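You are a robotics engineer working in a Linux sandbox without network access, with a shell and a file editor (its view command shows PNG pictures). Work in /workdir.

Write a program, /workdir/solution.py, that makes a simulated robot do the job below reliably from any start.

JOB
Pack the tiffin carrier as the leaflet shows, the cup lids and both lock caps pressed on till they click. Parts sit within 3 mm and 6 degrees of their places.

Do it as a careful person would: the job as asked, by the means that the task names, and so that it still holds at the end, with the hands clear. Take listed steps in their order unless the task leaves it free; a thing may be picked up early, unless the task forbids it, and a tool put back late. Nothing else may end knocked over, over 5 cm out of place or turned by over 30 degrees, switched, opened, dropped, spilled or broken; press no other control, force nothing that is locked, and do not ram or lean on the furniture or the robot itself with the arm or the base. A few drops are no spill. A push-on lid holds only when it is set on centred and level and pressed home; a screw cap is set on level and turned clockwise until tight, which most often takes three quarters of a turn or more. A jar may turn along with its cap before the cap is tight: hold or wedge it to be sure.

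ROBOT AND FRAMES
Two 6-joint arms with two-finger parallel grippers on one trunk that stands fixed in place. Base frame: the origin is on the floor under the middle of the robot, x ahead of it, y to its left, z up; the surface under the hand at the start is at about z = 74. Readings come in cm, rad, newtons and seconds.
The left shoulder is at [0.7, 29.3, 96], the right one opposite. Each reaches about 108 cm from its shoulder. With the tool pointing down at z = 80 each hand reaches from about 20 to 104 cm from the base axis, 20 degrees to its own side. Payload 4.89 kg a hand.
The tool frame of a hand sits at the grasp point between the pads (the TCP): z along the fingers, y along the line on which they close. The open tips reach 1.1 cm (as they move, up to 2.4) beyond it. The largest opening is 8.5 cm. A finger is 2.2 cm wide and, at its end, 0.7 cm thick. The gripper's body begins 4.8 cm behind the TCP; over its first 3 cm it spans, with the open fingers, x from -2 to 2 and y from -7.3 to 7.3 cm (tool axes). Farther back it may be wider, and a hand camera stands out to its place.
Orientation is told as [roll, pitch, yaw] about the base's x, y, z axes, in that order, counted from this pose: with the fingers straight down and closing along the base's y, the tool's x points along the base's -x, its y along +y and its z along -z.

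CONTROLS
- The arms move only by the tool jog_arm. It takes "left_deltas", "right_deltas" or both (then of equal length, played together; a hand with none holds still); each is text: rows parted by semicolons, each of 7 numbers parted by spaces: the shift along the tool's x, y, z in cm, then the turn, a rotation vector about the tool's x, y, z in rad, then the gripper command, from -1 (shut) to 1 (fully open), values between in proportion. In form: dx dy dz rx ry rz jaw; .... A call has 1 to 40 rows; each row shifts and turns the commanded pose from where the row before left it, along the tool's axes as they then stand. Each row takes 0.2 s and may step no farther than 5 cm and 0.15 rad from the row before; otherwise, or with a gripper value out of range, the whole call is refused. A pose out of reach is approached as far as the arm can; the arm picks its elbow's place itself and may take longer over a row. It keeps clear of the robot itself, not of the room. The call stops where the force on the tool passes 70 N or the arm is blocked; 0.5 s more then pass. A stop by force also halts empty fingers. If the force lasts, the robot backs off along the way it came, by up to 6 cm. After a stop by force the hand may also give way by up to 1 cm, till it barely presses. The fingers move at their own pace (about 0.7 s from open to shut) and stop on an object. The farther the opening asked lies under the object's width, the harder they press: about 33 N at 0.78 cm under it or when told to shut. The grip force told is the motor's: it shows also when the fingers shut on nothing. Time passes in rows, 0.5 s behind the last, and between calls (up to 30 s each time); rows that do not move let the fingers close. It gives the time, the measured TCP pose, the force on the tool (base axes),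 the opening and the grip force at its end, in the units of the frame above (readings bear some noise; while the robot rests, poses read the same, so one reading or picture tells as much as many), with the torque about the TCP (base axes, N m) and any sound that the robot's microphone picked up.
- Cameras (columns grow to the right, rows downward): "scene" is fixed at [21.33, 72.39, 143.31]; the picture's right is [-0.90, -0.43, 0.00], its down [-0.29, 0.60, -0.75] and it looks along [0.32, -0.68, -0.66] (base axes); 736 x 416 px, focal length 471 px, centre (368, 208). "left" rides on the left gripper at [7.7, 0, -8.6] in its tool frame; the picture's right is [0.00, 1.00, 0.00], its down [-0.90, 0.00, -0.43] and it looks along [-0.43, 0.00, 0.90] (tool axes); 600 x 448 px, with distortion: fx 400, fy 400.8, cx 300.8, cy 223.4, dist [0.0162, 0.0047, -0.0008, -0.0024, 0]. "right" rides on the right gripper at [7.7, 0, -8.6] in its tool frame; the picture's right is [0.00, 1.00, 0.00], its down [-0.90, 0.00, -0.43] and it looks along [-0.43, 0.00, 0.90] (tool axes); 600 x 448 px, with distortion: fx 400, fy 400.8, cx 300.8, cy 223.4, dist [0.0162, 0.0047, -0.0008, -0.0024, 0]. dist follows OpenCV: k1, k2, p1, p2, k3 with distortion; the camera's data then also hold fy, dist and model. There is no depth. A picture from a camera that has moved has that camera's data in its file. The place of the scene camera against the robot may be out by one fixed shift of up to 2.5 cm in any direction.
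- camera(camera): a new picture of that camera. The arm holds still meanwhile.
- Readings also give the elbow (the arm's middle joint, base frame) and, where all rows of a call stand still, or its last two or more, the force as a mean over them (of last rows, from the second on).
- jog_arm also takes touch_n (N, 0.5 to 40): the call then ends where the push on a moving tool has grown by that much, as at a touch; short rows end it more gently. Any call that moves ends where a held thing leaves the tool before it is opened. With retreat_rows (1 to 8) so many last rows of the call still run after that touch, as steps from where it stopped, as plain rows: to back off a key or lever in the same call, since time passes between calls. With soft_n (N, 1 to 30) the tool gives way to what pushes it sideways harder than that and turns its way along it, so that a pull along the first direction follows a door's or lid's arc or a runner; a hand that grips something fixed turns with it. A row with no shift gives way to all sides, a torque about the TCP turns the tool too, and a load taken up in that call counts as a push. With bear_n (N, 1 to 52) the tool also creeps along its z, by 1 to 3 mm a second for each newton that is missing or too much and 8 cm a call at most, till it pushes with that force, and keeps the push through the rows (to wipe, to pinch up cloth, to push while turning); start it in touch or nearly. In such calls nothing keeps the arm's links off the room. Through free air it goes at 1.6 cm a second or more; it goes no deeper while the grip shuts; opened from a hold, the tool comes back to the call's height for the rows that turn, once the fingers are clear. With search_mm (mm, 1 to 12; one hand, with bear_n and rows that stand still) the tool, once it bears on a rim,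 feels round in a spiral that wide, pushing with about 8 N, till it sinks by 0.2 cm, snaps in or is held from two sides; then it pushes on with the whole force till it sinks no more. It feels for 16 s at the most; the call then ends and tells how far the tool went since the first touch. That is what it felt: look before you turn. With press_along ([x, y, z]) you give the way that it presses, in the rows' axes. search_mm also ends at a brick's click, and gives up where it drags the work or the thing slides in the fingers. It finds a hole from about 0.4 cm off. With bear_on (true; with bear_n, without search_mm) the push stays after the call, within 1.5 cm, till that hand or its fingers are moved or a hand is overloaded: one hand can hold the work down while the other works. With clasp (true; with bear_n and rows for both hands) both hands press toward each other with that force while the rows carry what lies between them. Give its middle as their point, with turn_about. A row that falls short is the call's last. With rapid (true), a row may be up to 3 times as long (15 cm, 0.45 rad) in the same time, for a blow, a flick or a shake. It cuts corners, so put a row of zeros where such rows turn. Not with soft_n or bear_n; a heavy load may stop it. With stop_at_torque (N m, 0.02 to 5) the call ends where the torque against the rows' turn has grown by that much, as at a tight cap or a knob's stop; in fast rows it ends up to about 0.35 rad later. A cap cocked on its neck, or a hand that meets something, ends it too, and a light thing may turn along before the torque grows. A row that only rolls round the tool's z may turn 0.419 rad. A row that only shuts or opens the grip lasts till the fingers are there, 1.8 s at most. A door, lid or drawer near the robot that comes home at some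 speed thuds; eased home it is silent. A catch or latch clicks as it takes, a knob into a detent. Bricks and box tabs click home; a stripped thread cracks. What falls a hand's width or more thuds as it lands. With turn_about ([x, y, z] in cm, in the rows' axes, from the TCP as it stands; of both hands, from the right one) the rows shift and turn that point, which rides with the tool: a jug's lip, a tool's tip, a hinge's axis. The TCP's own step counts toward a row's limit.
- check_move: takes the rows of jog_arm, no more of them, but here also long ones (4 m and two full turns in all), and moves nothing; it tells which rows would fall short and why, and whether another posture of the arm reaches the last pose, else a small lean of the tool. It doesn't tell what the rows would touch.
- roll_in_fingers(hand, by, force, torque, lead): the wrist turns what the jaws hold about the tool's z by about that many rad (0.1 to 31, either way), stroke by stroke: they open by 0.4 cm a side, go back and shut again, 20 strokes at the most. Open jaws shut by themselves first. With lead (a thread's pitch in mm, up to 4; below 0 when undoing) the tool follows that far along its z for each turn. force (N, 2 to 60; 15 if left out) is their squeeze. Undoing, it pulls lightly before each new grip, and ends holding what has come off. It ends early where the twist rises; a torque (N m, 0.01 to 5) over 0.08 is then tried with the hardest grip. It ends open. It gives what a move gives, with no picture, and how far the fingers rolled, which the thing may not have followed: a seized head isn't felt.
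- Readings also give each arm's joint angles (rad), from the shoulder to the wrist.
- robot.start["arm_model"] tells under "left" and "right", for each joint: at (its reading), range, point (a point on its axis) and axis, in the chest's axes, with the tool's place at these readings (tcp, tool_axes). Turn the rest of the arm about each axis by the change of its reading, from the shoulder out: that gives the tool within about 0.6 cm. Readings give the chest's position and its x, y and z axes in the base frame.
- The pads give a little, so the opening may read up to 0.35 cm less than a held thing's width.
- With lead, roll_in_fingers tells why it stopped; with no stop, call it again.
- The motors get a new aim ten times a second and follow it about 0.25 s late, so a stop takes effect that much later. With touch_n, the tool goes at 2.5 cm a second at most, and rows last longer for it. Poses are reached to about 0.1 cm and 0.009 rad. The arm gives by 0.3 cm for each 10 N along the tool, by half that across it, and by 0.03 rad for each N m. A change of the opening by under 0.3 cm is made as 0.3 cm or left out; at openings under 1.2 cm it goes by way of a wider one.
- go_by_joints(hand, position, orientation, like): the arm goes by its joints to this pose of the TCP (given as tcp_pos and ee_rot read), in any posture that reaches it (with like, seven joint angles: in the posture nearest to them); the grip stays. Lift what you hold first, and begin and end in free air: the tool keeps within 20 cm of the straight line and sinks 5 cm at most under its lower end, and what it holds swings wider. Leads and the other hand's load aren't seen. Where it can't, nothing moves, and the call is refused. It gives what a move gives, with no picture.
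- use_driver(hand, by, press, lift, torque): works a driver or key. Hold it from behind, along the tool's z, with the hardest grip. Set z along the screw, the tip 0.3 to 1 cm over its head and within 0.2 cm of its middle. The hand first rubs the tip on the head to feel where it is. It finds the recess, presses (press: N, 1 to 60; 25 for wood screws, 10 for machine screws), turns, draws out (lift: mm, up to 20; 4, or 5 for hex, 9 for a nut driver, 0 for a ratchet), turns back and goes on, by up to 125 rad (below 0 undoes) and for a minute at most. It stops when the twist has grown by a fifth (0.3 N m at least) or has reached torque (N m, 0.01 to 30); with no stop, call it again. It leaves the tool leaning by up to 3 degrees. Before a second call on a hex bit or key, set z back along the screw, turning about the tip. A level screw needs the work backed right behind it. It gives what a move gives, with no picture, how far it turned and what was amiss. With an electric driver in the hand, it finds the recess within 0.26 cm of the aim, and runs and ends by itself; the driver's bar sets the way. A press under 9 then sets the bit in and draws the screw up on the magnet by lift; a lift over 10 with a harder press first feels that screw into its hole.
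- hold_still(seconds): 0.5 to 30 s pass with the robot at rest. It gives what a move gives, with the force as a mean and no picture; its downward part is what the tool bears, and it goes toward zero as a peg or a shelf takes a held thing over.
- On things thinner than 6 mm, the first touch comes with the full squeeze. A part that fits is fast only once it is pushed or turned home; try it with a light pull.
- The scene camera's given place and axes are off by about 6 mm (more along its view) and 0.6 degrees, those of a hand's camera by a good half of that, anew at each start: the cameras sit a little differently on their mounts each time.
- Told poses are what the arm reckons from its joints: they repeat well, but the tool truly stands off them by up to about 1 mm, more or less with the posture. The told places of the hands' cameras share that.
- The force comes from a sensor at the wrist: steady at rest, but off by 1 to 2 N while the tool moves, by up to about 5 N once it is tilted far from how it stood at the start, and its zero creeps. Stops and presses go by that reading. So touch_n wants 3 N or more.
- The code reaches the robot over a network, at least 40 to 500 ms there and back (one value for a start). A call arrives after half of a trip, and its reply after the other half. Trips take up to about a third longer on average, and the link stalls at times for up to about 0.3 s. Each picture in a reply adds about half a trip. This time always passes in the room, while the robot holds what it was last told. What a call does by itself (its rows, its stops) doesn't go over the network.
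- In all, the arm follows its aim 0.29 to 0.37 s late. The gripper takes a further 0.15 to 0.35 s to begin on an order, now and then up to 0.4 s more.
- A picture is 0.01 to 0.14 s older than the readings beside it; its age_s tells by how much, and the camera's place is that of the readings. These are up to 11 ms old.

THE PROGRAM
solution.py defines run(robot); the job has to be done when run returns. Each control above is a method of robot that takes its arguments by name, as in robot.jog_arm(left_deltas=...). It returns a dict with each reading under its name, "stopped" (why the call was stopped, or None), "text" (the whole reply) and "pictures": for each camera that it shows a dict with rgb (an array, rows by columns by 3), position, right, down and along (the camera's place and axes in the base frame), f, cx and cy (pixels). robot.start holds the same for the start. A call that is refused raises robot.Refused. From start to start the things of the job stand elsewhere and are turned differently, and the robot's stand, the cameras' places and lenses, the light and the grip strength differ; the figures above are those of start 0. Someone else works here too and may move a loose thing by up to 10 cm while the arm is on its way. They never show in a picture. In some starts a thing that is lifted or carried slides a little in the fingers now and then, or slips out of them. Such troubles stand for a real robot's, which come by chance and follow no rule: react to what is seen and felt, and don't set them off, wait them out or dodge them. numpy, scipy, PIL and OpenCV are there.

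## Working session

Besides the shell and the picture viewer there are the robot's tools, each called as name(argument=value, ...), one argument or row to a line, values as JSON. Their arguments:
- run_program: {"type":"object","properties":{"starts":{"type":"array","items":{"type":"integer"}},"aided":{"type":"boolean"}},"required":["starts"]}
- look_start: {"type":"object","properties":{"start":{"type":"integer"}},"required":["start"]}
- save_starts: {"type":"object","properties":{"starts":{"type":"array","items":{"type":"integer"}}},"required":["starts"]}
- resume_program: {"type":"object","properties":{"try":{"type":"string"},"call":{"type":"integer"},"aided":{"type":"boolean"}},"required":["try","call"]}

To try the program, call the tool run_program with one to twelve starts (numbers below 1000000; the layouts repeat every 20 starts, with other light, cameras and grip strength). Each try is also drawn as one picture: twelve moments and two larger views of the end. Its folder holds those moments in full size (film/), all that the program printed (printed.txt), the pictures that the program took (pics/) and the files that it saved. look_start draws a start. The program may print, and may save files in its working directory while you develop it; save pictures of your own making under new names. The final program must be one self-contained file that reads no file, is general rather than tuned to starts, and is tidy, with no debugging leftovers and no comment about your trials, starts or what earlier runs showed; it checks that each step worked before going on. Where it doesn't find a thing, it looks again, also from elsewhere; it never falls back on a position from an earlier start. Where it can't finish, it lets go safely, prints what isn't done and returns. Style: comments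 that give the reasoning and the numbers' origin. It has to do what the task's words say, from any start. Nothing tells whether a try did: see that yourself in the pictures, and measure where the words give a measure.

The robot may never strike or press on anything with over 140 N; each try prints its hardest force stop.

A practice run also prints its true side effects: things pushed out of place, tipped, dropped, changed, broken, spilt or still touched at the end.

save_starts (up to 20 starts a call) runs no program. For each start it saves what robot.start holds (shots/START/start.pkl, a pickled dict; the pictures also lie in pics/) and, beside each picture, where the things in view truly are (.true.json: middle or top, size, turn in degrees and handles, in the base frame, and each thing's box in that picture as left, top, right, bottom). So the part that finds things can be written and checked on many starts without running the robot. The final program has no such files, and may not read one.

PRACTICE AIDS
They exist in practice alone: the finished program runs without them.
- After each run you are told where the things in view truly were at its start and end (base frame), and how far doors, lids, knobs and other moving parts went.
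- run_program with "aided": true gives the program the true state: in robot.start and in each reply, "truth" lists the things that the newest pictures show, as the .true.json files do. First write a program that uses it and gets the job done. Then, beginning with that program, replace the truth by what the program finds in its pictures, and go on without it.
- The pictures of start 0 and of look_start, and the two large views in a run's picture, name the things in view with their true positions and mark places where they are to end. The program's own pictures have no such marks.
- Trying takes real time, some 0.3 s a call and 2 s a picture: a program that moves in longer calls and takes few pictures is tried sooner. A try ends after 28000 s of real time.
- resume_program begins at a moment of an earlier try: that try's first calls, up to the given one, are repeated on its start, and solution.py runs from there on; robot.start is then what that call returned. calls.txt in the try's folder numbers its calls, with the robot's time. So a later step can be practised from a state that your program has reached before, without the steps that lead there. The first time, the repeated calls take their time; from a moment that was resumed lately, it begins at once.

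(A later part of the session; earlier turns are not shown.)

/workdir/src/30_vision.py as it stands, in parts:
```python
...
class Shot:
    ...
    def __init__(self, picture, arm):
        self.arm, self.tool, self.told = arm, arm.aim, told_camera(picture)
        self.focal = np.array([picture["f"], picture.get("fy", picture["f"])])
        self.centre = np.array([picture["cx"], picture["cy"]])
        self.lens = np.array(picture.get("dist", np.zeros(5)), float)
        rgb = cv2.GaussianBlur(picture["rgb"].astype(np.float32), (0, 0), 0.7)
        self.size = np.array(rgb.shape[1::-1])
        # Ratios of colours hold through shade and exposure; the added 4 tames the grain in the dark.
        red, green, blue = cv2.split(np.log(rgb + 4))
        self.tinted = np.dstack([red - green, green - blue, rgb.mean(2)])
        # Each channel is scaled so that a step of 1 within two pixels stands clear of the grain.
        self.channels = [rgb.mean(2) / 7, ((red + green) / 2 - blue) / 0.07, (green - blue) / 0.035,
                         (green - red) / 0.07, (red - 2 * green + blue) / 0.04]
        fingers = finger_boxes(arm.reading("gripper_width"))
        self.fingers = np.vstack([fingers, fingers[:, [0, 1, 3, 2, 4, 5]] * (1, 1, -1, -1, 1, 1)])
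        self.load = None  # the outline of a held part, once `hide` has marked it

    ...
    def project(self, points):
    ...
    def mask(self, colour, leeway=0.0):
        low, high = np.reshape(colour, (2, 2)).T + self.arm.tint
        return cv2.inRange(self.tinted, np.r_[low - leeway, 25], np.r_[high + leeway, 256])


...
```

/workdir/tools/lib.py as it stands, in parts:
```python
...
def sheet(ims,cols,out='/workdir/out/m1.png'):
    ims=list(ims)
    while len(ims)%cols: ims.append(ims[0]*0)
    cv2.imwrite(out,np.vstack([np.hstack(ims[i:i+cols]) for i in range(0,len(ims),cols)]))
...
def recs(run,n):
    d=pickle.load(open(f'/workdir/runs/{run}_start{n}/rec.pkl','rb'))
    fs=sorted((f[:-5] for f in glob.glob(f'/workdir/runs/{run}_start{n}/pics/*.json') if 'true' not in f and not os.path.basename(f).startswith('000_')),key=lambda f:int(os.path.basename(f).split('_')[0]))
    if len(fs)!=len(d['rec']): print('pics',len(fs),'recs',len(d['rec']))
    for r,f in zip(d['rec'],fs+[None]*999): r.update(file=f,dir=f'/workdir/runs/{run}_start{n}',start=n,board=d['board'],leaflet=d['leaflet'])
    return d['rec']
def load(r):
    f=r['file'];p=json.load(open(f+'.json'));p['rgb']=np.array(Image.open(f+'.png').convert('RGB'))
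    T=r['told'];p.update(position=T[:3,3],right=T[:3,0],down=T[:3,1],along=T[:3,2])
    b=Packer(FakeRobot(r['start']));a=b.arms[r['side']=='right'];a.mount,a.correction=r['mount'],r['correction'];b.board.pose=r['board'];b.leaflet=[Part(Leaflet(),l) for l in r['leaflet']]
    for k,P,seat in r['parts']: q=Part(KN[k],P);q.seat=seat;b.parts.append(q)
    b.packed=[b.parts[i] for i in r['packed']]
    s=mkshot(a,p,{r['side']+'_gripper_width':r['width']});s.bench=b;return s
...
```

```bash
cd /workdir; cat tools/c3.py; echo ------; cat tools/c2.py; echo -----; cat tools/lib.py; echo ----; cat dev/trace.py; echo ----; cat dev/drops.py; cat lg.sh mk.sh; ls runs
```

```text
# whole-table mapping on recorded sweeps, with changed light.  usage: c3.py gain tr tb noise [runs]
exec(open('/workdir/tools/lib.py').read())
from multiprocessing import Pool
gain,tr,tb,noise=map(float,sys.argv[1:5])
def relight(rgb,rng):
    if gain==1 and tr==0 and tb==0 and noise==0: return rgb
    x=(rgb/255.)**2.2*gain*np.exp(2.2*np.array([tr,0,-tb]))
    if gain>1: x=x/(1+x**4)**.25
    return (255*x.clip(0,1)**(1/2.2)+rng.normal(0,noise,rgb.shape)).clip(0,255).astype(np.uint8)
def one(d):
    run,n=os.path.basename(d).split('_start');n=int(n);R=recs(run,n);rng=np.random.default_rng(n)
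    b=Packer(FakeRobot(n));shots=[]
    for a in b.arms: r=[r for r in R if r['side']==a.side][-1];a.mount,a.correction=r['mount'],r['correction']
    for r in R[:12]:
        f=r['file'];p=json.load(open(f+'.json'));p['rgb']=relight(np.array(Image.open(f+'.png').convert('RGB')),rng);T=r['told'];p.update(position=T[:3,3],right=T[:3,0],down=T[:3,1],along=T[:3,2])
        shots.append(mkshot(b.arms[r['side']=='right'],p,{r['side']+'_gripper_width':r['width']}))
    global find_rectangle;C=[];fr=FR
    def find_rectangle(*a): x=fr(*a);C.append(x[0]);return x
    t0=time.time()
    try: b.map_out(shots,(*TIERS,FRAME,COVER,LID,CUP,ROTI,VADAI,HANDLE,CAP))
    except Setback as e: return f'{run}/{n} {e} {C}',None
    T=[t for r in R[:12] for t in r['truth']];ref=[P for k,P,_ in R[24]['parts'] if k=='lock cap'] if len(R)>24 else [];bad=[]
    for p in b.parts:
        c=[t['centre'] for t in T if TN[p.kind.name] in t['name']]+([moved(P,CAP.middle) for P in ref] if p.kind is CAP else [])
        e=min([length((p.middle-x)[:2]) for x in c]+[99])
        if e>1.2: bad.append(f'FALSE {p.kind.name} {p.middle.round()} {e:.1f}')
    bad+=[f'MISS {k.name}x{b.missing(k)}' for k in KINDS if b.missing(k)]
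    if gap_between(b.board.pose,R[0]['board'])>.4: bad.append('board off %.1f'%gap_between(b.board.pose,R[0]['board']))
    if len(b.leaflet)!=len(R[0]['leaflet']) or b.leaflet and gap_between(b.leaflet[0].pose,R[0]['leaflet'][0])>2.5: bad.append('leaflet')
    return (f'{run}/{n} {bad}' if bad else ''),(*C,*b.arms[0].tint,*b.arms[1].tint,time.time()-t0)
FR=find_rectangle
if __name__=='__main__':
    cv2.setNumThreads(1);D=[d for r in (sys.argv[5:] or ['019','020','024']) for d in sorted(glob.glob(f'/workdir/runs/{r}_start*' if '_' not in r else f'/workdir/runs/{r}'))]
    with Pool(2) as p: O=p.map(one,D,1)
    for t,_ in O:
        if t: print(t)
    print(len(O),'contrast board, leaflet, tints, time\n',np.percentile([x for _,x in O if x],[0,50,100],axis=0))
------
# detection rate in single start pictures over many lightings
exec(open('/workdir/tools/c1.py').read().replace("__main__","x"))
from multiprocessing import Pool
BRD=pickle.load(open('/workdir/out/boards.pkl','rb'))
def settint(s,n):
    g=np.array([(x,y,1) for x in np.arange(-16,17) for y in np.arange(-43,44)]);P=moved(BRD[n%20],g);ok=s.shows(P)
    if ok.sum()>100:
        c=sample(s.tinted,s.project(P[ok]))[:,:2];red=c[:,0]-c[:,1];s.arm.tint=np.median(c[red>np.median(red)],0)-(0.31,0.13)
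def one(n):
    out=[]
    for i,s in enumerate(shots_of(n)):
        settint(s,n)
        for kind in KINDS:
            T=[t for t in s.truth if TN[kind.name] in t['name']]
            tm=lambda t:np.array(t['centre'])-((0,0,9.45-.7) if kind is FRAME else 0)
            f=DET(kind,[s])
            for t in T:
                P=kind.centred(0,tm(t),t['yaw'])
                if s.shows(moved(P,kind.body)).mean()>.95 and t['tilt']<8:
                    sc=[x for x,p in f if length((moved(p,kind.middle)-tm(t))[:2])<1.5]
                    out.append((kind.name,n,i,max(sc) if sc else 0))
            for x,p in f:
                m=moved(p,kind.middle)
                o=[t['name'] for t in s.truth if length((m-t['centre'])[:2])<2.5]
                if not any(TN[kind.name] in k for k in o) and not(kind is CAP and not o): out.append(('FP '+kind.name+' on '+(o[0] if o else 'nothing'),n,i,x))
    return out
def DET(kind,shots): return detect(kind,shots,lambda *a:False,BOARD,0,*map(eval,sys.argv[1:]))
if __name__=='__main__':
    cv2.setNumThreads(1)
    with Pool(2) as p: R=sum(p.map(one,list(range(100,200))+[18,12]),[])
    for k in sorted({r[0] for r in R}):
        r=[x for x in R if x[0]==k];v=np.array([x[3] for x in r])
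        if k[:2]=='FP': print(k,len(r),'max %.2f'%v.max(),[(x[1],x[2]) for x in r][:3])
        else: print(k,len(r),'missed',[(x[1],x[2]) for x in r if x[3]==0],'scores',np.percentile(v[v>0],[0,5,50]).round(2))
-----
import sys,glob,pickle,time,os
import numpy as np, cv2
np.set_printoptions(suppress=True,precision=2,linewidth=200)
for _f in sorted(glob.glob('/workdir/src/*.py')): exec(compile(open(_f).read(),_f,'exec'))
class FakeRobot:
    def __init__(s,n): s.start=pickle.load(open(f'/workdir/shots/{n%20}/start.pkl','rb'))
def mkshot(arm,picture,reply):
    arm.reply=reply;arm.aim=told_camera(picture)@inverse(arm.mount);s=Shot(picture,arm);s.rgb=picture['rgb'];return s
def survey_of(n):
    f=glob.glob(f'/workdir/runs/01[01]_start{n}/survey.pkl')[0];r=FakeRobot(n);arms={h:Arm(r,h) for h in('left','right')}
    return arms,[mkshot(arms[d['side']],d['picture'],d['reply']) for d in pickle.load(open(f,'rb'))]
def draw(shot,kind,place,S=450,reach=3,half=None,text=''):
    m=Match(shot,kind,place,reach);uv=shot.project(m.points) if len(m.points) else shot.project(moved(place,kind.body))
    c=(uv.min(0)+uv.max(0))/2;h=half or (uv.max(0)-uv.min(0)).max()/2+10;k=S/2/h
    M=np.array([[k,0,S/2-k*c[0]],[0,k,S/2-k*c[1]]]);im=cv2.warpAffine(shot.rgb[:,:,::-1],M,(S,S),flags=cv2.INTER_CUBIC)
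    for p,f,o in zip(uv,m.found,m.offset): cv2.circle(im,tuple(np.round((M@[*p,1])*16).astype(int)),24,(255,255,0) if f and abs(o)<1.5 else (0,0,255),-1,cv2.LINE_AA,4)
    cv2.putText(im,f'{text} {kind.name} {agreement([m]):.2f}',(3,14),0,.5,(0,255,255));return im
def sheet(ims,cols,out='/workdir/out/m1.png'):
    ims=list(ims)
    while len(ims)%cols: ims.append(ims[0]*0)
    cv2.imwrite(out,np.vstack([np.hstack(ims[i:i+cols]) for i in range(0,len(ims),cols)]))
TN={'frame':'frame','green tier':'green','cream tier':'cream','pink tier':'pink','dhal cup':'dhal','cup lid':'lid','roti parcel':'roti','vadai':'vadai','cover':'cover','handle':'handle','lock cap':'cap'}
_he=pickle.load(open('/workdir/out/he2.pkl','rb'));_r0=FakeRobot(0);ARMS0={h:Arm(_r0,h) for h in('left','right')}
for _h in ARMS0:
    ARMS0[_h].correction=twist(_he[_h]);ARMS0[_h].mount=pose(Rotation.from_euler('ZXY',[90,-25.52,0],degrees=True).as_matrix(),[7.71,0,-8.58])
def old(f):
    f=glob.glob(f'/workdir/runs/00*_start0/{f}.pkl')[-1];d=pickle.load(open(f,'rb'))
    h=d.get('hand') or ('left' if any(k in f for k in ('cream','green','cups','roti')) else 'right')
    return mkshot(ARMS0[h],d,d.get('reply') if 'hand' in d else {h+'_gripper_width':8.53})
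def looks_of(n,run='012'):
    d=pickle.load(open(glob.glob(f'/workdir/runs/{run}_start{n}/looks.pkl')[0],'rb'));r=FakeRobot(n);arms={h:Arm(r,h) for h in('left','right')}
    for h,(m,c) in d['arms'].items(): arms[h].mount,arms[h].correction=m,c
    K={k.name:k for k in KINDS}
    for l in d['looks']:
        l['kind']=K[l['kind']];l['truth']=[t for s in l['shots'] for t in (s['truth'] or [])];l['shots']=[mkshot(arms[s['side']],s['picture'],s['reply']) for s in l['shots']]
    return d
import json
from PIL import Image
KN={k.name:k for k in KINDS}
def recs(run,n):
    d=pickle.load(open(f'/workdir/runs/{run}_start{n}/rec.pkl','rb'))
    fs=sorted((f[:-5] for f in glob.glob(f'/workdir/runs/{run}_start{n}/pics/*.json') if 'true' not in f and not os.path.basename(f).startswith('000_')),key=lambda f:int(os.path.basename(f).split('_')[0]))
    if len(fs)!=len(d['rec']): print('pics',len(fs),'recs',len(d['rec']))
    for r,f in zip(d['rec'],fs+[None]*999): r.update(file=f,dir=f'/workdir/runs/{run}_start{n}',start=n,board=d['board'],leaflet=d['leaflet'])
    return d['rec']
def load(r):
    f=r['file'];p=json.load(open(f+'.json'));p['rgb']=np.array(Image.open(f+'.png').convert('RGB'))
    T=r['told'];p.update(position=T[:3,3],right=T[:3,0],down=T[:3,1],along=T[:3,2])
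    b=Packer(FakeRobot(r['start']));a=b.arms[r['side']=='right'];a.mount,a.correction=r['mount'],r['correction'];b.board.pose=r['board'];b.leaflet=[Part(Leaflet(),l) for l in r['leaflet']]
    for k,P,seat in r['parts']: q=Part(KN[k],P);q.seat=seat;b.parts.append(q)
    b.packed=[b.parts[i] for i in r['packed']]
    s=mkshot(a,p,{r['side']+'_gripper_width':r['width']});s.bench=b;return s
def overlay(shot,items,reach=3,text=''):
    im=shot.rgb[:,:,::-1].copy();t=text
    for kind,place in items:
        m=Match(shot,kind,place,reach);t+=f' {agreement([m]):.2f}'
        if len(m.points):
            for p,f,o in zip(shot.project(m.points),m.found,m.offset): cv2.circle(im,tuple(np.round(p*16).astype(int)),24,(255,255,0) if f and abs(o)<1.5 else (0,0,255),-1,cv2.LINE_AA,4)
    cv2.putText(im,t,(3,18),0,.6,(0,255,255),2);return im
----


# ---- dev tail
import pickle,time,traceback
np.set_printoptions(suppress=True,precision=2,linewidth=200)
REC=[];LOGF=open('log.txt','w');STATE=dict(n=0,t=0,truth=[])
def log(*a): print(f"[{STATE['n']} {STATE['t']:.0f}s]",*a,file=LOGF,flush=True)
class Proxy:
    def __init__(s,r): s._r=r;s.start=r.start;s.Refused=r.Refused
    def __getattr__(s,name):
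        f=getattr(s._r,name)
        def g(**k):
            STATE['n']+=1;r=f(**k);STATE['t']=r.get('t',STATE['t'])
            if name=='camera': STATE['truth']=r.get('truth') or [];STATE['cam']=STATE['n']
            side='left' if 'left_deltas' in k else 'right'
            if r.get('stopped') or r.get('heard') or 'bear_n' in k: log('   jog',{a:b for a,b in k.items() if a in('touch_n','bear_n')},str(r.get('stopped'))[:90],r.get('heard'),'tcp',r.get(side+'_tcp_pos'),'F',r.get(side+'_contact_force'),'w',r.get(side+'_gripper_width'))
            return r
        return g
TN={'frame':'frame','green tier':'green','cream tier':'cream','pink tier':'pink','dhal cup':'dhal','cup lid':'lid','roti parcel':'roti','vadai':'vadai','cover':'cover','handle':'handle','lock cap':'cap'}
def terr(kind,P):
    m=moved(P,kind.middle) if kind is not FRAME else moved(P,(0,0,9.45));c=[t for t in STATE['truth'] if TN[kind.name] in t['name']]
    if not c: return ''
    t=min(c,key=lambda t:length(m-t['centre']));return f"err{m-t['centre']} tilt {tilt_of(P):.0f}/{t['tilt']}"+(f" dyaw {(yaw_of(P)-t['yaw']+45)%90-45:.1f}" if kind.spin==180 else '')
def vec(T): v=untwist(T);return f"{v[:3]}{np.round(np.degrees(v[3:]),1)}"
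_shoot=Arm.shoot
def shoot(self):
    s=_shoot(self);b=STATE['b']
    REC.append(dict(n=STATE['cam'],side=self.side,told=s.told,mount=self.mount.copy(),correction=self.correction,width=self.reading('gripper_width'),load=self.load and self.load.kind.name,hold=self.hold,truth=STATE['truth'],
      parts=[(p.kind.name,p.pose,p.seat) for p in b.parts],packed=[b.parts.index(p) for p in b.packed],where=[f.name for f in traceback.extract_stack()][-6:-1]))
    return s
Arm.shoot=shoot
def wrap(cls,name,before=None,after=None):
    f=getattr(cls,name)
    def g(self,*a,**k):
        x=before(self,*a,**k) if before else None
        try: r=f(self,*a,**k)
        except Setback as e: log('  !',name,e);raise
        if after: after(self,r,x,*a,**k)
        return r
    setattr(cls,name,g)
_agree=agreement
def agreement(m,within=1.5): STATE['score']=_agree(m,within);STATE['share']=sum(len(x.points) for x in m);return STATE['score']
wrap(Packer,'attempt',lambda s,k,seat: log('ATTEMPT',k.name,seat[:3,3]))
wrap(Packer,'carry',lambda s,p: log(' carry',p.arm.side,f'cost {p.cost:.1f} g{p.grasp.cost:.1f} pick {p.pick.cost:.1f}/{p.pick.opening:.2f} put {p.put.cost:.1f}/{p.put.opening:.2f} lean {angle_between(p.pick.tool[:3,2],(0,0,-1)):.0f},{angle_between(p.put.tool[:3,2],(0,0,-1)):.0f}','to',(p.put.tool@inverse(p.grasp.tool))[:3,3]))
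wrap(Packer,'pick',None,lambda s,r,x,p: log('  picked w',p.arm.reading('gripper_width'),'gf',p.arm.reading('gripper_force')))
wrap(Packer,'check_hold',lambda s,a:a.hold,lambda s,r,x,a: log('  hold',vec(pose(position=-(x@shift(*a.load.kind.middle))[:3,3])@a.hold@inverse(x)@pose(position=(x@shift(*a.load.kind.middle))[:3,3])),'sc %.2f'%_agree([Match(Shot0(r),a.load.kind,r.tool@a.hold,3)]),'was',terr(a.load.kind,r.tool@x),'now',terr(a.load.kind,r.tool@a.hold)))
def Shot0(s):
    import copy;c=copy.copy(s);c.load=None;return c
wrap(Packer,'fit_carrier',lambda s,*a:s.frame.pose,lambda s,r,x,*a: log('  carrier','sc %.2f n %d'%(STATE['score'],STATE['share']),'d',s.frame.pose[:3,3]-x[:3,3],'%.1f'%(yaw_of(s.frame.pose)-yaw_of(x)),terr(FRAME,s.frame.pose)))
wrap(Packer,'measure',None,lambda s,r,x,p,shots: log('  measure',p.kind.name,None if r is None else f'{moved(r,p.kind.middle)} sc {_agree([Match(q,p.kind,r,3) for q in shots]):.2f} tilt {tilt_of(r):.0f} '+terr(p.kind,r)))
wrap(Packer,'sits',None,lambda s,r,x,p,seat: log('  sits',r,moved(inverse(s.frame.pose),p.middle)-moved(seat,p.kind.middle)))
wrap(Arm,'feel_to',None,lambda s,r,x,*a: r and log('   left %.2f'%r))
wrap(Packer,'search',lambda s,k,*a: s.missing(k) and log(' search',k.name))
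wrap(Arm,'holds',None,lambda s,r,x,k: (k.soft or not r) and log('   holds',r,'asked %.2f'%s.opening,s.reading('gripper_width'),s.reading('gripper_force')))
for _n in('press','unload','put_down','find_carrier','plan_relay'): wrap(Packer,_n,lambda s,*a,_n=_n: log(' ',_n))
_init=Packer.__init__
def init(self,robot): STATE['b']=self;_init(self,robot)
Packer.__init__=init
_run=run
def run(robot):
    t0=time.time()
    try: _run(Proxy(robot))
    finally:
        b=STATE['b'];pickle.dump(dict(rec=REC,board=b.board.pose,leaflet=[l.pose for l in b.leaflet]),open('rec.pkl','wb'));log('real',round(time.time()-t0))
----

# ---- drop test (after trace.py)
def tru(kind,near):
    c=[t for t in STATE['truth'] if TN[kind.name] in t['name']]
    return min(c,key=lambda t:length(np.array(t['centre'])-near)) if c else None
def drop_test(robot,ORDER):
    b=Packer(robot);b.survey();rng=np.random.default_rng(int(abs(b.arms[0].mount[0,3])*1e6)%100000)
    used=set()
    for kind in ORDER(rng):
        seat=[s for k,s in STEPS if k is kind][0][0];goal=b.frame.pose@seat;log('=== DROP',kind.name)
        try:
            cands=[p for p in b.loose(kind) if p not in used]
            if not cands: continue
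            part=min(cands,key=lambda p:tilt_of(p.pose)+abs(p.pose[1,3])/5);arm=b.arms[int(part.pose[1,3]<0)];b.find(arm,part)
            st=b.stances(arm,part,part.pose);gs=kind.grasps()
            i=min(range(len(gs)),key=lambda i:st[i].cost+(gs[i].cost if kind not in (CUP,LID) else abs(gs[i].cost-2)))
            plan=Plan(0,arm,part,gs[i],st[i],st[i],0)
            if st[i].tool is None: log('no pick');continue
            spots=[p for p in itertools.islice(b.free_places(part,0),300) if p[1,3]*(1 if arm.side=='left' else -1)>-5 and gap_between(p,b.frame.pose)>16 and abs(moved(inverse(b.board.pose),p[:3,3])[0])<12]
            spots=spots or [part.pose]
            b.pick(plan);room=b.room(arm);done=False
            for k in range(300):
                spot=spots[rng.integers(len(spots))];az=rng.uniform(0,360);ang=rng.uniform(*ANG.get(kind.name,(20,50)))
                P=shift(*spot[:2,3],BOARD+kind.radius*.7+rng.uniform(5,14))@turn('z',az)@turn('x',ang)@turn('z',rng.uniform(0,360))@shift(*-kind.middle)
                tool=P@inverse(arm.hold)
                if tool[2,2]<-0.3 and reachable(arm.side,tool[None],78)[0] and room.gaps(tool[None])[0]>2 and b.route(arm,tool): done=True;break
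            if not done: b.unload(arm,plan.pick.opening);log('no drop pose');continue
            b.travel(arm,tool);arm.load=None;arm.grip(8.5 if kind not in TIERS else 5);log('dropped at',P[:3,3],'tilt %.0f'%ang)
            arm.move(raised(arm.aim,5))
            part.pose=kind.resting(0,(*moved(P,kind.middle)[:2],BOARD),yaw_of(P));others=[p for p in b.parts if p is not part]
            b.view(arm,part.middle,40,lambda way,_:angle_between(way,(0,0,1)),part)
            c=[t for t in STATE['truth'] if TN[kind.name] in t['name'] and all(length(np.array(t['centre'])-p.middle)>1.2 for p in others if p.kind is kind)]
            t=c[0] if c else None;log('LANDED',kind.name,t and (t['centre'],t['tilt'],t['yaw']))
            if t and t['tilt']>40 and kind is not CAP:
                b.view_twice(arm,np.array(t['centre']),kind.distance+16,part,apart=25);b.view_twice(arm,np.array(t['centre']),kind.distance,part)
                if kind.name in NO_RECOVERY:
                    part.pose=kind.resting(0,(*t['centre'][:2],BOARD));used.add(part);continue
            for n in range(8):
                try:
                    b.search(kind);part=[p for p in b.loose(kind) if p not in others][0];arm=b.arms[int(part.pose[1,3]<0)]
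                    b.find(arm,part);way=kind.rest_of(part.pose)[0];t=tru(kind,part.middle);log(' way',way,'true',t and (t['centre'],t['tilt']))
                    p=b.plan(b.arms,[part],goal)
                    if p.cost<=TOO_HARD and (way==0 or kind is CAP): log('RECOVERED',kind.name,t and t['tilt']);used.add(part);break
                    b.carry(b.plan_relay(part,goal))
                except Setback as e:
                    log('setback',e)
                    if 'nowhere' in str(e): break
            else: log('NOT RECOVERED',kind.name)
            if b.missing(kind):
                log('LOST',kind.name);q=Part(kind,kind.resting(0,(*(t['centre'][:2] if t else (0,150)),BOARD)));b.parts.append(q);used.add(q)
        except Setback as e:
            log('test setback',e)
            for a in b.arms:
                if a.load: b.let_go(a,6,5)
    b.stand_clear()
ANG={'dhal cup':(65,95),'cup lid':(70,95),'roti parcel':(50,80),'handle':(30,60),'cover':(30,70),'lock cap':(20,90),'vadai':(40,70)}
NO_RECOVERY=('dhal cup','cover','green tier','cream tier','pink tier')
def _run(robot): drop_test(robot,lambda rng:[CUP,LID,ROTI,HANDLE,CUP,LID,ROTI,COVER,VADAI,CAP,TIERS[rng.integers(3)]])
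#!/bin/sh
# lg.sh run start from to
awk -v a=$3 -v b=$4 '{n=substr($1,2)+0} n>=a && n<=b' /workdir/runs/$1_start$2/log.txt | sed -e 's/the force on the tool changed by as much as was asked; the *c* *o*/touch /' -e "s/jog {'touch_n': 4.0} stopped in //" -e 's/ hand)//' -e 's/  */ /g' -e 's/\[ /[/g' -e 's/ \]/]/g' -e 's/ None tcp/ tcp/' -e 's/the commanded pose is now the measured one//' | cut -c1-${5:-170}
#!/bin/sh
cd /workdir; cat src/*.py $1 > solution.py; python -c "compile(open('solution.py').read(),'s','exec')"; python -m pyflakes solution.py 2>/dev/null | head
002_start0
003_start0
004_start0
005_start0
006_start0
007_start0
008_start0
009_start0
010_start1
010_start2
010_start3
010_start4
011_start11
011_start13
011_start16
011_start17
011_start19
011_start5
011_start8
011_start9
012_start0
012_start13
012_start2
012_start3
012_start5
012_start8
013_start0
013_start1
013_start13
013_start2
013_start5
013_start8
014_start13
015_start13
016_start13
017_start13
018_start0
018_start13
018_start3
018_start8
019_start0
019_start11
019_start16
019_start3
019_start4
019_start5
019_start8
019_start9
020_start1
020_start10
020_start11
020_start12
020_start16
020_start17
020_start2
020_start3
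020_start4
020_start6
020_start7
020_start8
021_start12
022_start12
023_start0
023_start1
023_start10
023_start13
023_start6
023_start9
024_start11
024_start12
024_start14
024_start15
024_start18
024_start25
024_start29
024_start3
024_start33
024_start39
024_start40
024_start7
```

```bash
cd /workdir; export OMP_NUM_THREADS=1 OPENBLAS_NUM_THREADS=1
python - <<'E'
import re
p='src/30_vision.py';s=open(p).read()
s=s.replace("""        self.tinted = np.dstack([red - green, green - blue, rgb.mean(2)])
""","""        self.tinted = np.dstack([red - green, green - blue, rgb.mean(2)])
        self.glare = (rgb[..., 0] > 235).astype(np.uint8)  # there the red is cut off, so things are redder than they seem
""")
s=s.replace("""        low, high = np.reshape(colour, (2, 2)).T + self.arm.tint
        return cv2.inRange(self.tinted, np.r_[low - leeway, 25], np.r_[high + leeway, 256])
""","""        low, high = np.reshape(colour, (2, 2)).T + self.arm.tint + [[-leeway], [leeway]]
        plain, glaring = (cv2.inRange(self.tinted, np.r_[low - (lost, 0), 25], np.r_[high, 256]) for lost in (0, 0.25))
        return plain | glaring * self.glare
""")
open(p,'w').write(s)
E
time python tools/c3.py 2.2 0.12 0.1 0 020 024
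```

```text
024/18 ['FALSE cup lid [53. -9. 76.] 50.2', 'MISS cup lidx1', 'MISS vadaix1']
24 contrast board, leaflet, tints, time
 [[ 0.62  0.4   0.07  0.07  0.07  0.04  6.53]
 [ 0.72  0.48  0.1   0.1   0.12  0.1   9.75]
 [ 0.78  0.59  0.18  0.18  0.16  0.13 25.09]]
real	2m21.974s
user	4m35.744s
sys	0m0.911s
```

```bash
cd /workdir; export OMP_NUM_THREADS=1 OPENBLAS_NUM_THREADS=1
python tools/c3.py 1 0 0 0 024;  python tools/c3.py 0.3 -0.1 -0.1 5 024; python tools/c3.py 1.0 0.15 0.14 3 024;
```

```text
12 contrast board, leaflet, tints, time
 [[ 0.6   0.41 -0.04 -0.03 -0.05 -0.06  6.96]
 [ 0.67  0.47 -0.01  0.01  0.    0.    7.83]
 [ 0.72  0.52  0.09  0.08  0.07  0.03 10.08]]
12 contrast board, leaflet, tints, time
 [[ 0.44  0.41 -0.14 -0.14 -0.14 -0.17  6.14]
 [ 0.55  0.46 -0.11 -0.11 -0.08 -0.11  8.98]
 [ 0.6   0.51 -0.01 -0.04 -0.02 -0.07 26.24]]
12 contrast board, leaflet, tints, time
 [[ 0.58  0.41  0.11  0.1   0.1   0.07  6.51]
 [ 0.65  0.46  0.14  0.14  0.15  0.13  8.99]
 [ 0.7   0.51  0.24  0.21  0.22  0.17 14.21]]
```

```bash
cd /workdir; cat tools/t8.py; cat tools/ov.py; ./lg.sh 024 7 555 730 150 | head -70; grep -l '"tilt": 1[0-9][0-9]' shots/*/pics/*.true.json | head -30
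```

```text
exec(open('/workdir/tools/lib.py').read())
run,n=sys.argv[1],int(sys.argv[2]);a,b=int(sys.argv[3]),int(sys.argv[4])
ims=[]
for r in recs(run,n):
    if a<=r['n']<=b:
        s=load(r);im=s.rgb[:,:,::-1].copy();cv2.putText(im,f"{r['n']} {r['where'][-2:]}",(3,18),0,.6,(0,255,255),2);ims.append(im)
        print(r['n'],r['side'],r['width'],s.tool[:3,3],[(t['name'],np.round(t['centre'],2),t['tilt']) for t in r['truth'] if len(sys.argv)>5 and sys.argv[5] in t['name']])
sheet(ims[:9],3)
# ov.py run:start:call ...   overlays of load and carrier (and all parts with 'a')
exec(open('/workdir/tools/lib.py').read())
ims=[]
for a in sys.argv[1:]:
    run,n,c,*f=a.split(':');r=min(recs(run,int(n)),key=lambda r:abs(r['n']-int(c)));s=load(r);b=s.bench;items=[]
    if r['load']:
        k=KN[r['load']];P=s.tool@r['hold'];im=overlay(s,[(k,P)],text=f"{n}:{r['n']}");s.rgb=im[:,:,::-1];s.hide(moved(P,k.body))
    if f: items=[(p.kind,p.pose) for p in b.parts if p.seat is None and Match(s,p.kind,p.pose,3).enough_shown]
    elif b.packed:
        C=Carrier(b.packed);items=[(C,fit(C,b.frame.pose,[s],spread(0.15,0.15,0,0,0,0.7))[0])]
    ims.append(overlay(s,items,text='               ' if r['load'] else f"{n}:{r['n']}"))
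sheet(ims,3)
[560 1364s] measure lock cap [75.3 -11.92 93.84] sc 0.88 tilt 90 
[560 1364s] sits True [-0.07 -0.02 0.04]
[560 1364s] press
[564 1376s] row 12 (right: touch tcp [75.19, -11.9, 97.2] F [-0.3, 0.3, 0.9] w 0.0
[564 1376s] left 0.59
[565 1378s] jog {'bear_n': 14} None snap tcp [75.18, -11.85, 97.09] F [-2.9, -3.6, 13.6] w 0.0
[568 1382s] ATTEMPT lock cap [8.85 0. 18.65]
[572 1393s] measure lock cap None
[576 1399s] measure lock cap [54.19 -19.28 74.55] sc 0.58 tilt 90 
[576 1399s] plan_relay
[576 1399s] ! plan_relay no hand can bring the lock cap to its place
[576 1399s] ! attempt no hand can bring the lock cap to its place
[576 1399s] ATTEMPT lock cap [8.85 0. 18.65]
[580 1436s] measure lock cap [53.68 -19.48 75.65] sc 0.80 tilt 90 
[580 1436s] ATTEMPT lock cap [8.85 0. 18.65]
[580 1436s] find_carrier
[584 1453s] carrier sc 0.80 n 288 d [0.01 -0.04 -0.05] 0.4 err[0.02 -0.09 0.15] tilt 0/0 dyaw 0.5
[588 1462s] measure lock cap [53.67 -19.4 75.49] sc 0.84 tilt 90 
[588 1462s] carry right cost 2.7 g2.1 pick 0.1/3.49 put 0.5/3.49 lean 20,20 to [74.89 4.96 94.]
[595 1482s] picked w 1.68 gf 16.3
[597 1490s] hold [-0.01 -0.04 -0.01][-0. 0. -0.] sc 0.83 was now 
[597 1490s] carrier sc 0.72 n 61 d [0.04 -0.1 -0.] -0.1 err[0.06 -0.19 0.15] tilt 0/0 dyaw 0.5
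[599 1495s] row 12 (right: touch tcp [74.85, 3.6, 97.07] F [1.2, 0.0, 1.8] w 1.68
[599 1495s] left 1.20
[602 1499s] hold [-0. -0.01 0.][0. -0. 0.] sc 0.88 was now 
[602 1499s] carrier sc 0.69 n 62 d [-0.01 -0.02 -0.] -0.1 err[0.05 -0.2 0.15] tilt 0/0 dyaw 0.4
[604 1504s] row 13 (right: touch tcp [74.82, 3.61, 97.07] F [1.5, 0.1, 1.4] w 1.68
[604 1504s] left 1.16
[607 1509s] hold [-0. 0. 0.][0. -0. 0.] sc 0.82 was now 
[607 1509s] carrier sc 0.69 n 62 d [0. -0.02 -0.] -0.0 err[0.06 -0.22 0.15] tilt 0/0 dyaw 0.4
[609 1513s] row 12 (right: touch tcp [75.06, 3.74, 97.04] F [1.4, 0.1, 1.6] w 1.68
[609 1513s] left 1.10
[612 1518s] hold [-0. -0. 0.][0. -0. 0.] sc 0.89 was now 
[612 1518s] carrier sc 0.71 n 62 d [-0. 0.02 -0.] 0.0 err[0.06 -0.21 0.15] tilt 0/0 dyaw 0.4
[614 1522s] row 12 (right: touch tcp [74.6, 3.43, 97.06] F [1.1, 0.1, 1.5] w 1.68
[614 1522s] left 1.18
[617 1527s] hold [-0. 0. 0.][0. 0. 0.] sc 0.87 was now 
[617 1527s] carrier sc 0.68 n 62 d [-0.01 -0.02 -0.] -0.1 err[0.04 -0.23 0.15] tilt 0/0 dyaw 0.4
[619 1532s] row 12 (right: touch tcp [74.79, 3.96, 97.04] F [1.4, 0.1, 2.1] w 1.68
[619 1532s] left 1.13
[622 1536s] hold [-0. 0. 0.][0. -0. 0.] sc 0.87 was now 
[622 1536s] carrier sc 0.70 n 62 d [0.02 0.01 -0.] 0.1 err[0.06 -0.22 0.15] tilt 0/0 dyaw 0.5
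[624 1541s] row 13 (right: touch tcp [74.87, 3.27, 97.03] F [1.3, 0.2, 1.4] w 1.68
[624 1541s] left 1.13
[627 1545s] hold [-0. -0.01 -0.][0. -0. 0.] sc 0.86 was now 
[627 1545s] carrier sc 0.72 n 62 d [0. 0.01 -0.] -0.1 err[0.06 -0.2 0.15] tilt 0/0 dyaw 0.3
[629 1550s] row 13 (right: touch tcp [74.6, 3.72, 97.05] F [1.3, 0.0, 1.6] w 1.68
[629 1550s] left 1.17
[632 1554s] hold [-0. 0.01 0.][0. 0. 0.] sc 0.85 was now 
[632 1554s] carrier sc 0.71 n 62 d [-0.02 0. -0.] -0.1 err[0.05 -0.2 0.15] tilt 0/0 dyaw 0.3
[634 1559s] row 13 (right: touch tcp [75.14, 3.45, 97.05] F [1.6, 0.3, 1.5] w 1.68
[634 1559s] left 1.15
[635 1562s] unload
[635 1562s] put_down
[637 1571s] hold [-0. 0.01 -0.][0. 0. 0.] sc 0.86 was now 
[639 1577s] row 21 (right: touch tcp [53.18, -19.42, 77.13] F [1.9, 0.0, 0.0] w 1.68
[639 1577s] left 0.21
[642 1582s] ! carry the lock cap does not go into its place
[642 1582s] ! attempt the lock cap does not go into its place
[642 1582s] ATTEMPT lock cap [8.85 0. 18.65]
[642 1582s] find_carrier
[647 1600s] carrier sc 0.78 n 288 d [-0.07 0.05 -0.15] 0.2 err[-0.02 -0.15 0.01] tilt 0/0 dyaw 0.5
[651 1609s] measure lock cap [53.65 -19.44 75.37] sc 0.81 tilt 83 err[0.05 -0.04 0.37] tilt 83/180
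[651 1609s] carry left cost 3.5 g2.1 pick 1.1/3.49 put 0.4/3.49 lean 27,20 to [75.12 3.23 93.86]
[658 1632s] picked w 1.68 gf 16.1
[661 1643s] hold [-0. -0.04 -0.][-0. 0. -0.] sc 0.66 was err[0.03 0.08 0.37] tilt 90/174 now err[-0.01 0.07 0.37] tilt 90/174
[661 1643s] carrier sc 0.75 n 73 d [0.01 0.1 -0.] -0.0 err[-0.01 -0.05 0.01] tilt 0/0 dyaw 0.5
[663 1647s] row 12 (left: touch tcp [74.75, 4.63, 97.2] F [-1.5, -1.4, 0.6] w 1.68
[663 1647s] left 1.32
[666 1652s] hold [-0. -0.01 -0.][0. 0. 0.] sc 0.74 was err[0. 0.06 0.32] tilt 90/174 now err[-0.01 0.06 0.32] tilt 90/174
```

```bash
cd /workdir; cat > tools/k1.py <<'E'
# close crops of a cap: k1.py run:start:call ...
exec(open('/workdir/tools/lib.py').read())
ims=[]
for a in sys.argv[1:]:
    run,n,c,*xyz=a.split(':');r=min(recs(run,int(n)),key=lambda r:abs(r['n']-int(c)));s=load(r)
    c=np.array([300,192.]) if not xyz else s.project(np.array([list(map(float,xyz))]))[0]
    S=300;h=55;k=S/2/h;M=np.array([[k,0,S/2-k*c[0]],[0,k,S/2-k*c[1]]]);im=cv2.warpAffine(s.rgb[:,:,::-1],M,(S,S),flags=cv2.INTER_CUBIC)
    cv2.putText(im,f"{n}:{r['n']} {r['where'][-3]}",(3,14),0,.5,(0,255,255));ims.append(im)
sheet(ims,4)
E
python - <<'E'
exec(open('/workdir/tools/lib.py').read())
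print([(r['n'],r['where'][-3]) for r in recs('024',7) if 565<r['n']<660])
E
python tools/k1.py $(for c in 570 572 574 576 578 580 586 588 649 651 653 555; do echo 024:7:$c:53.67:-19.4:75; done)
```

```text
[(567, 'attempt'), (570, 'find'), (572, 'find'), (574, 'find'), (576, 'find'), (578, 'find'), (580, 'find'), (582, 'find_carrier'), (584, 'find_carrier'), (586, 'find'), (588, 'find'), (591, 'carry'), (597, 'hover'), (602, 'hover'), (607, 'hover'), (612, 'hover'), (617, 'hover'), (622, 'hover'), (627, 'hover'), (632, 'hover'), (637, 'put_down'), (645, 'find_carrier'), (647, 'find_carrier'), (649, 'find'), (651, 'find'), (654, 'carry')]
```

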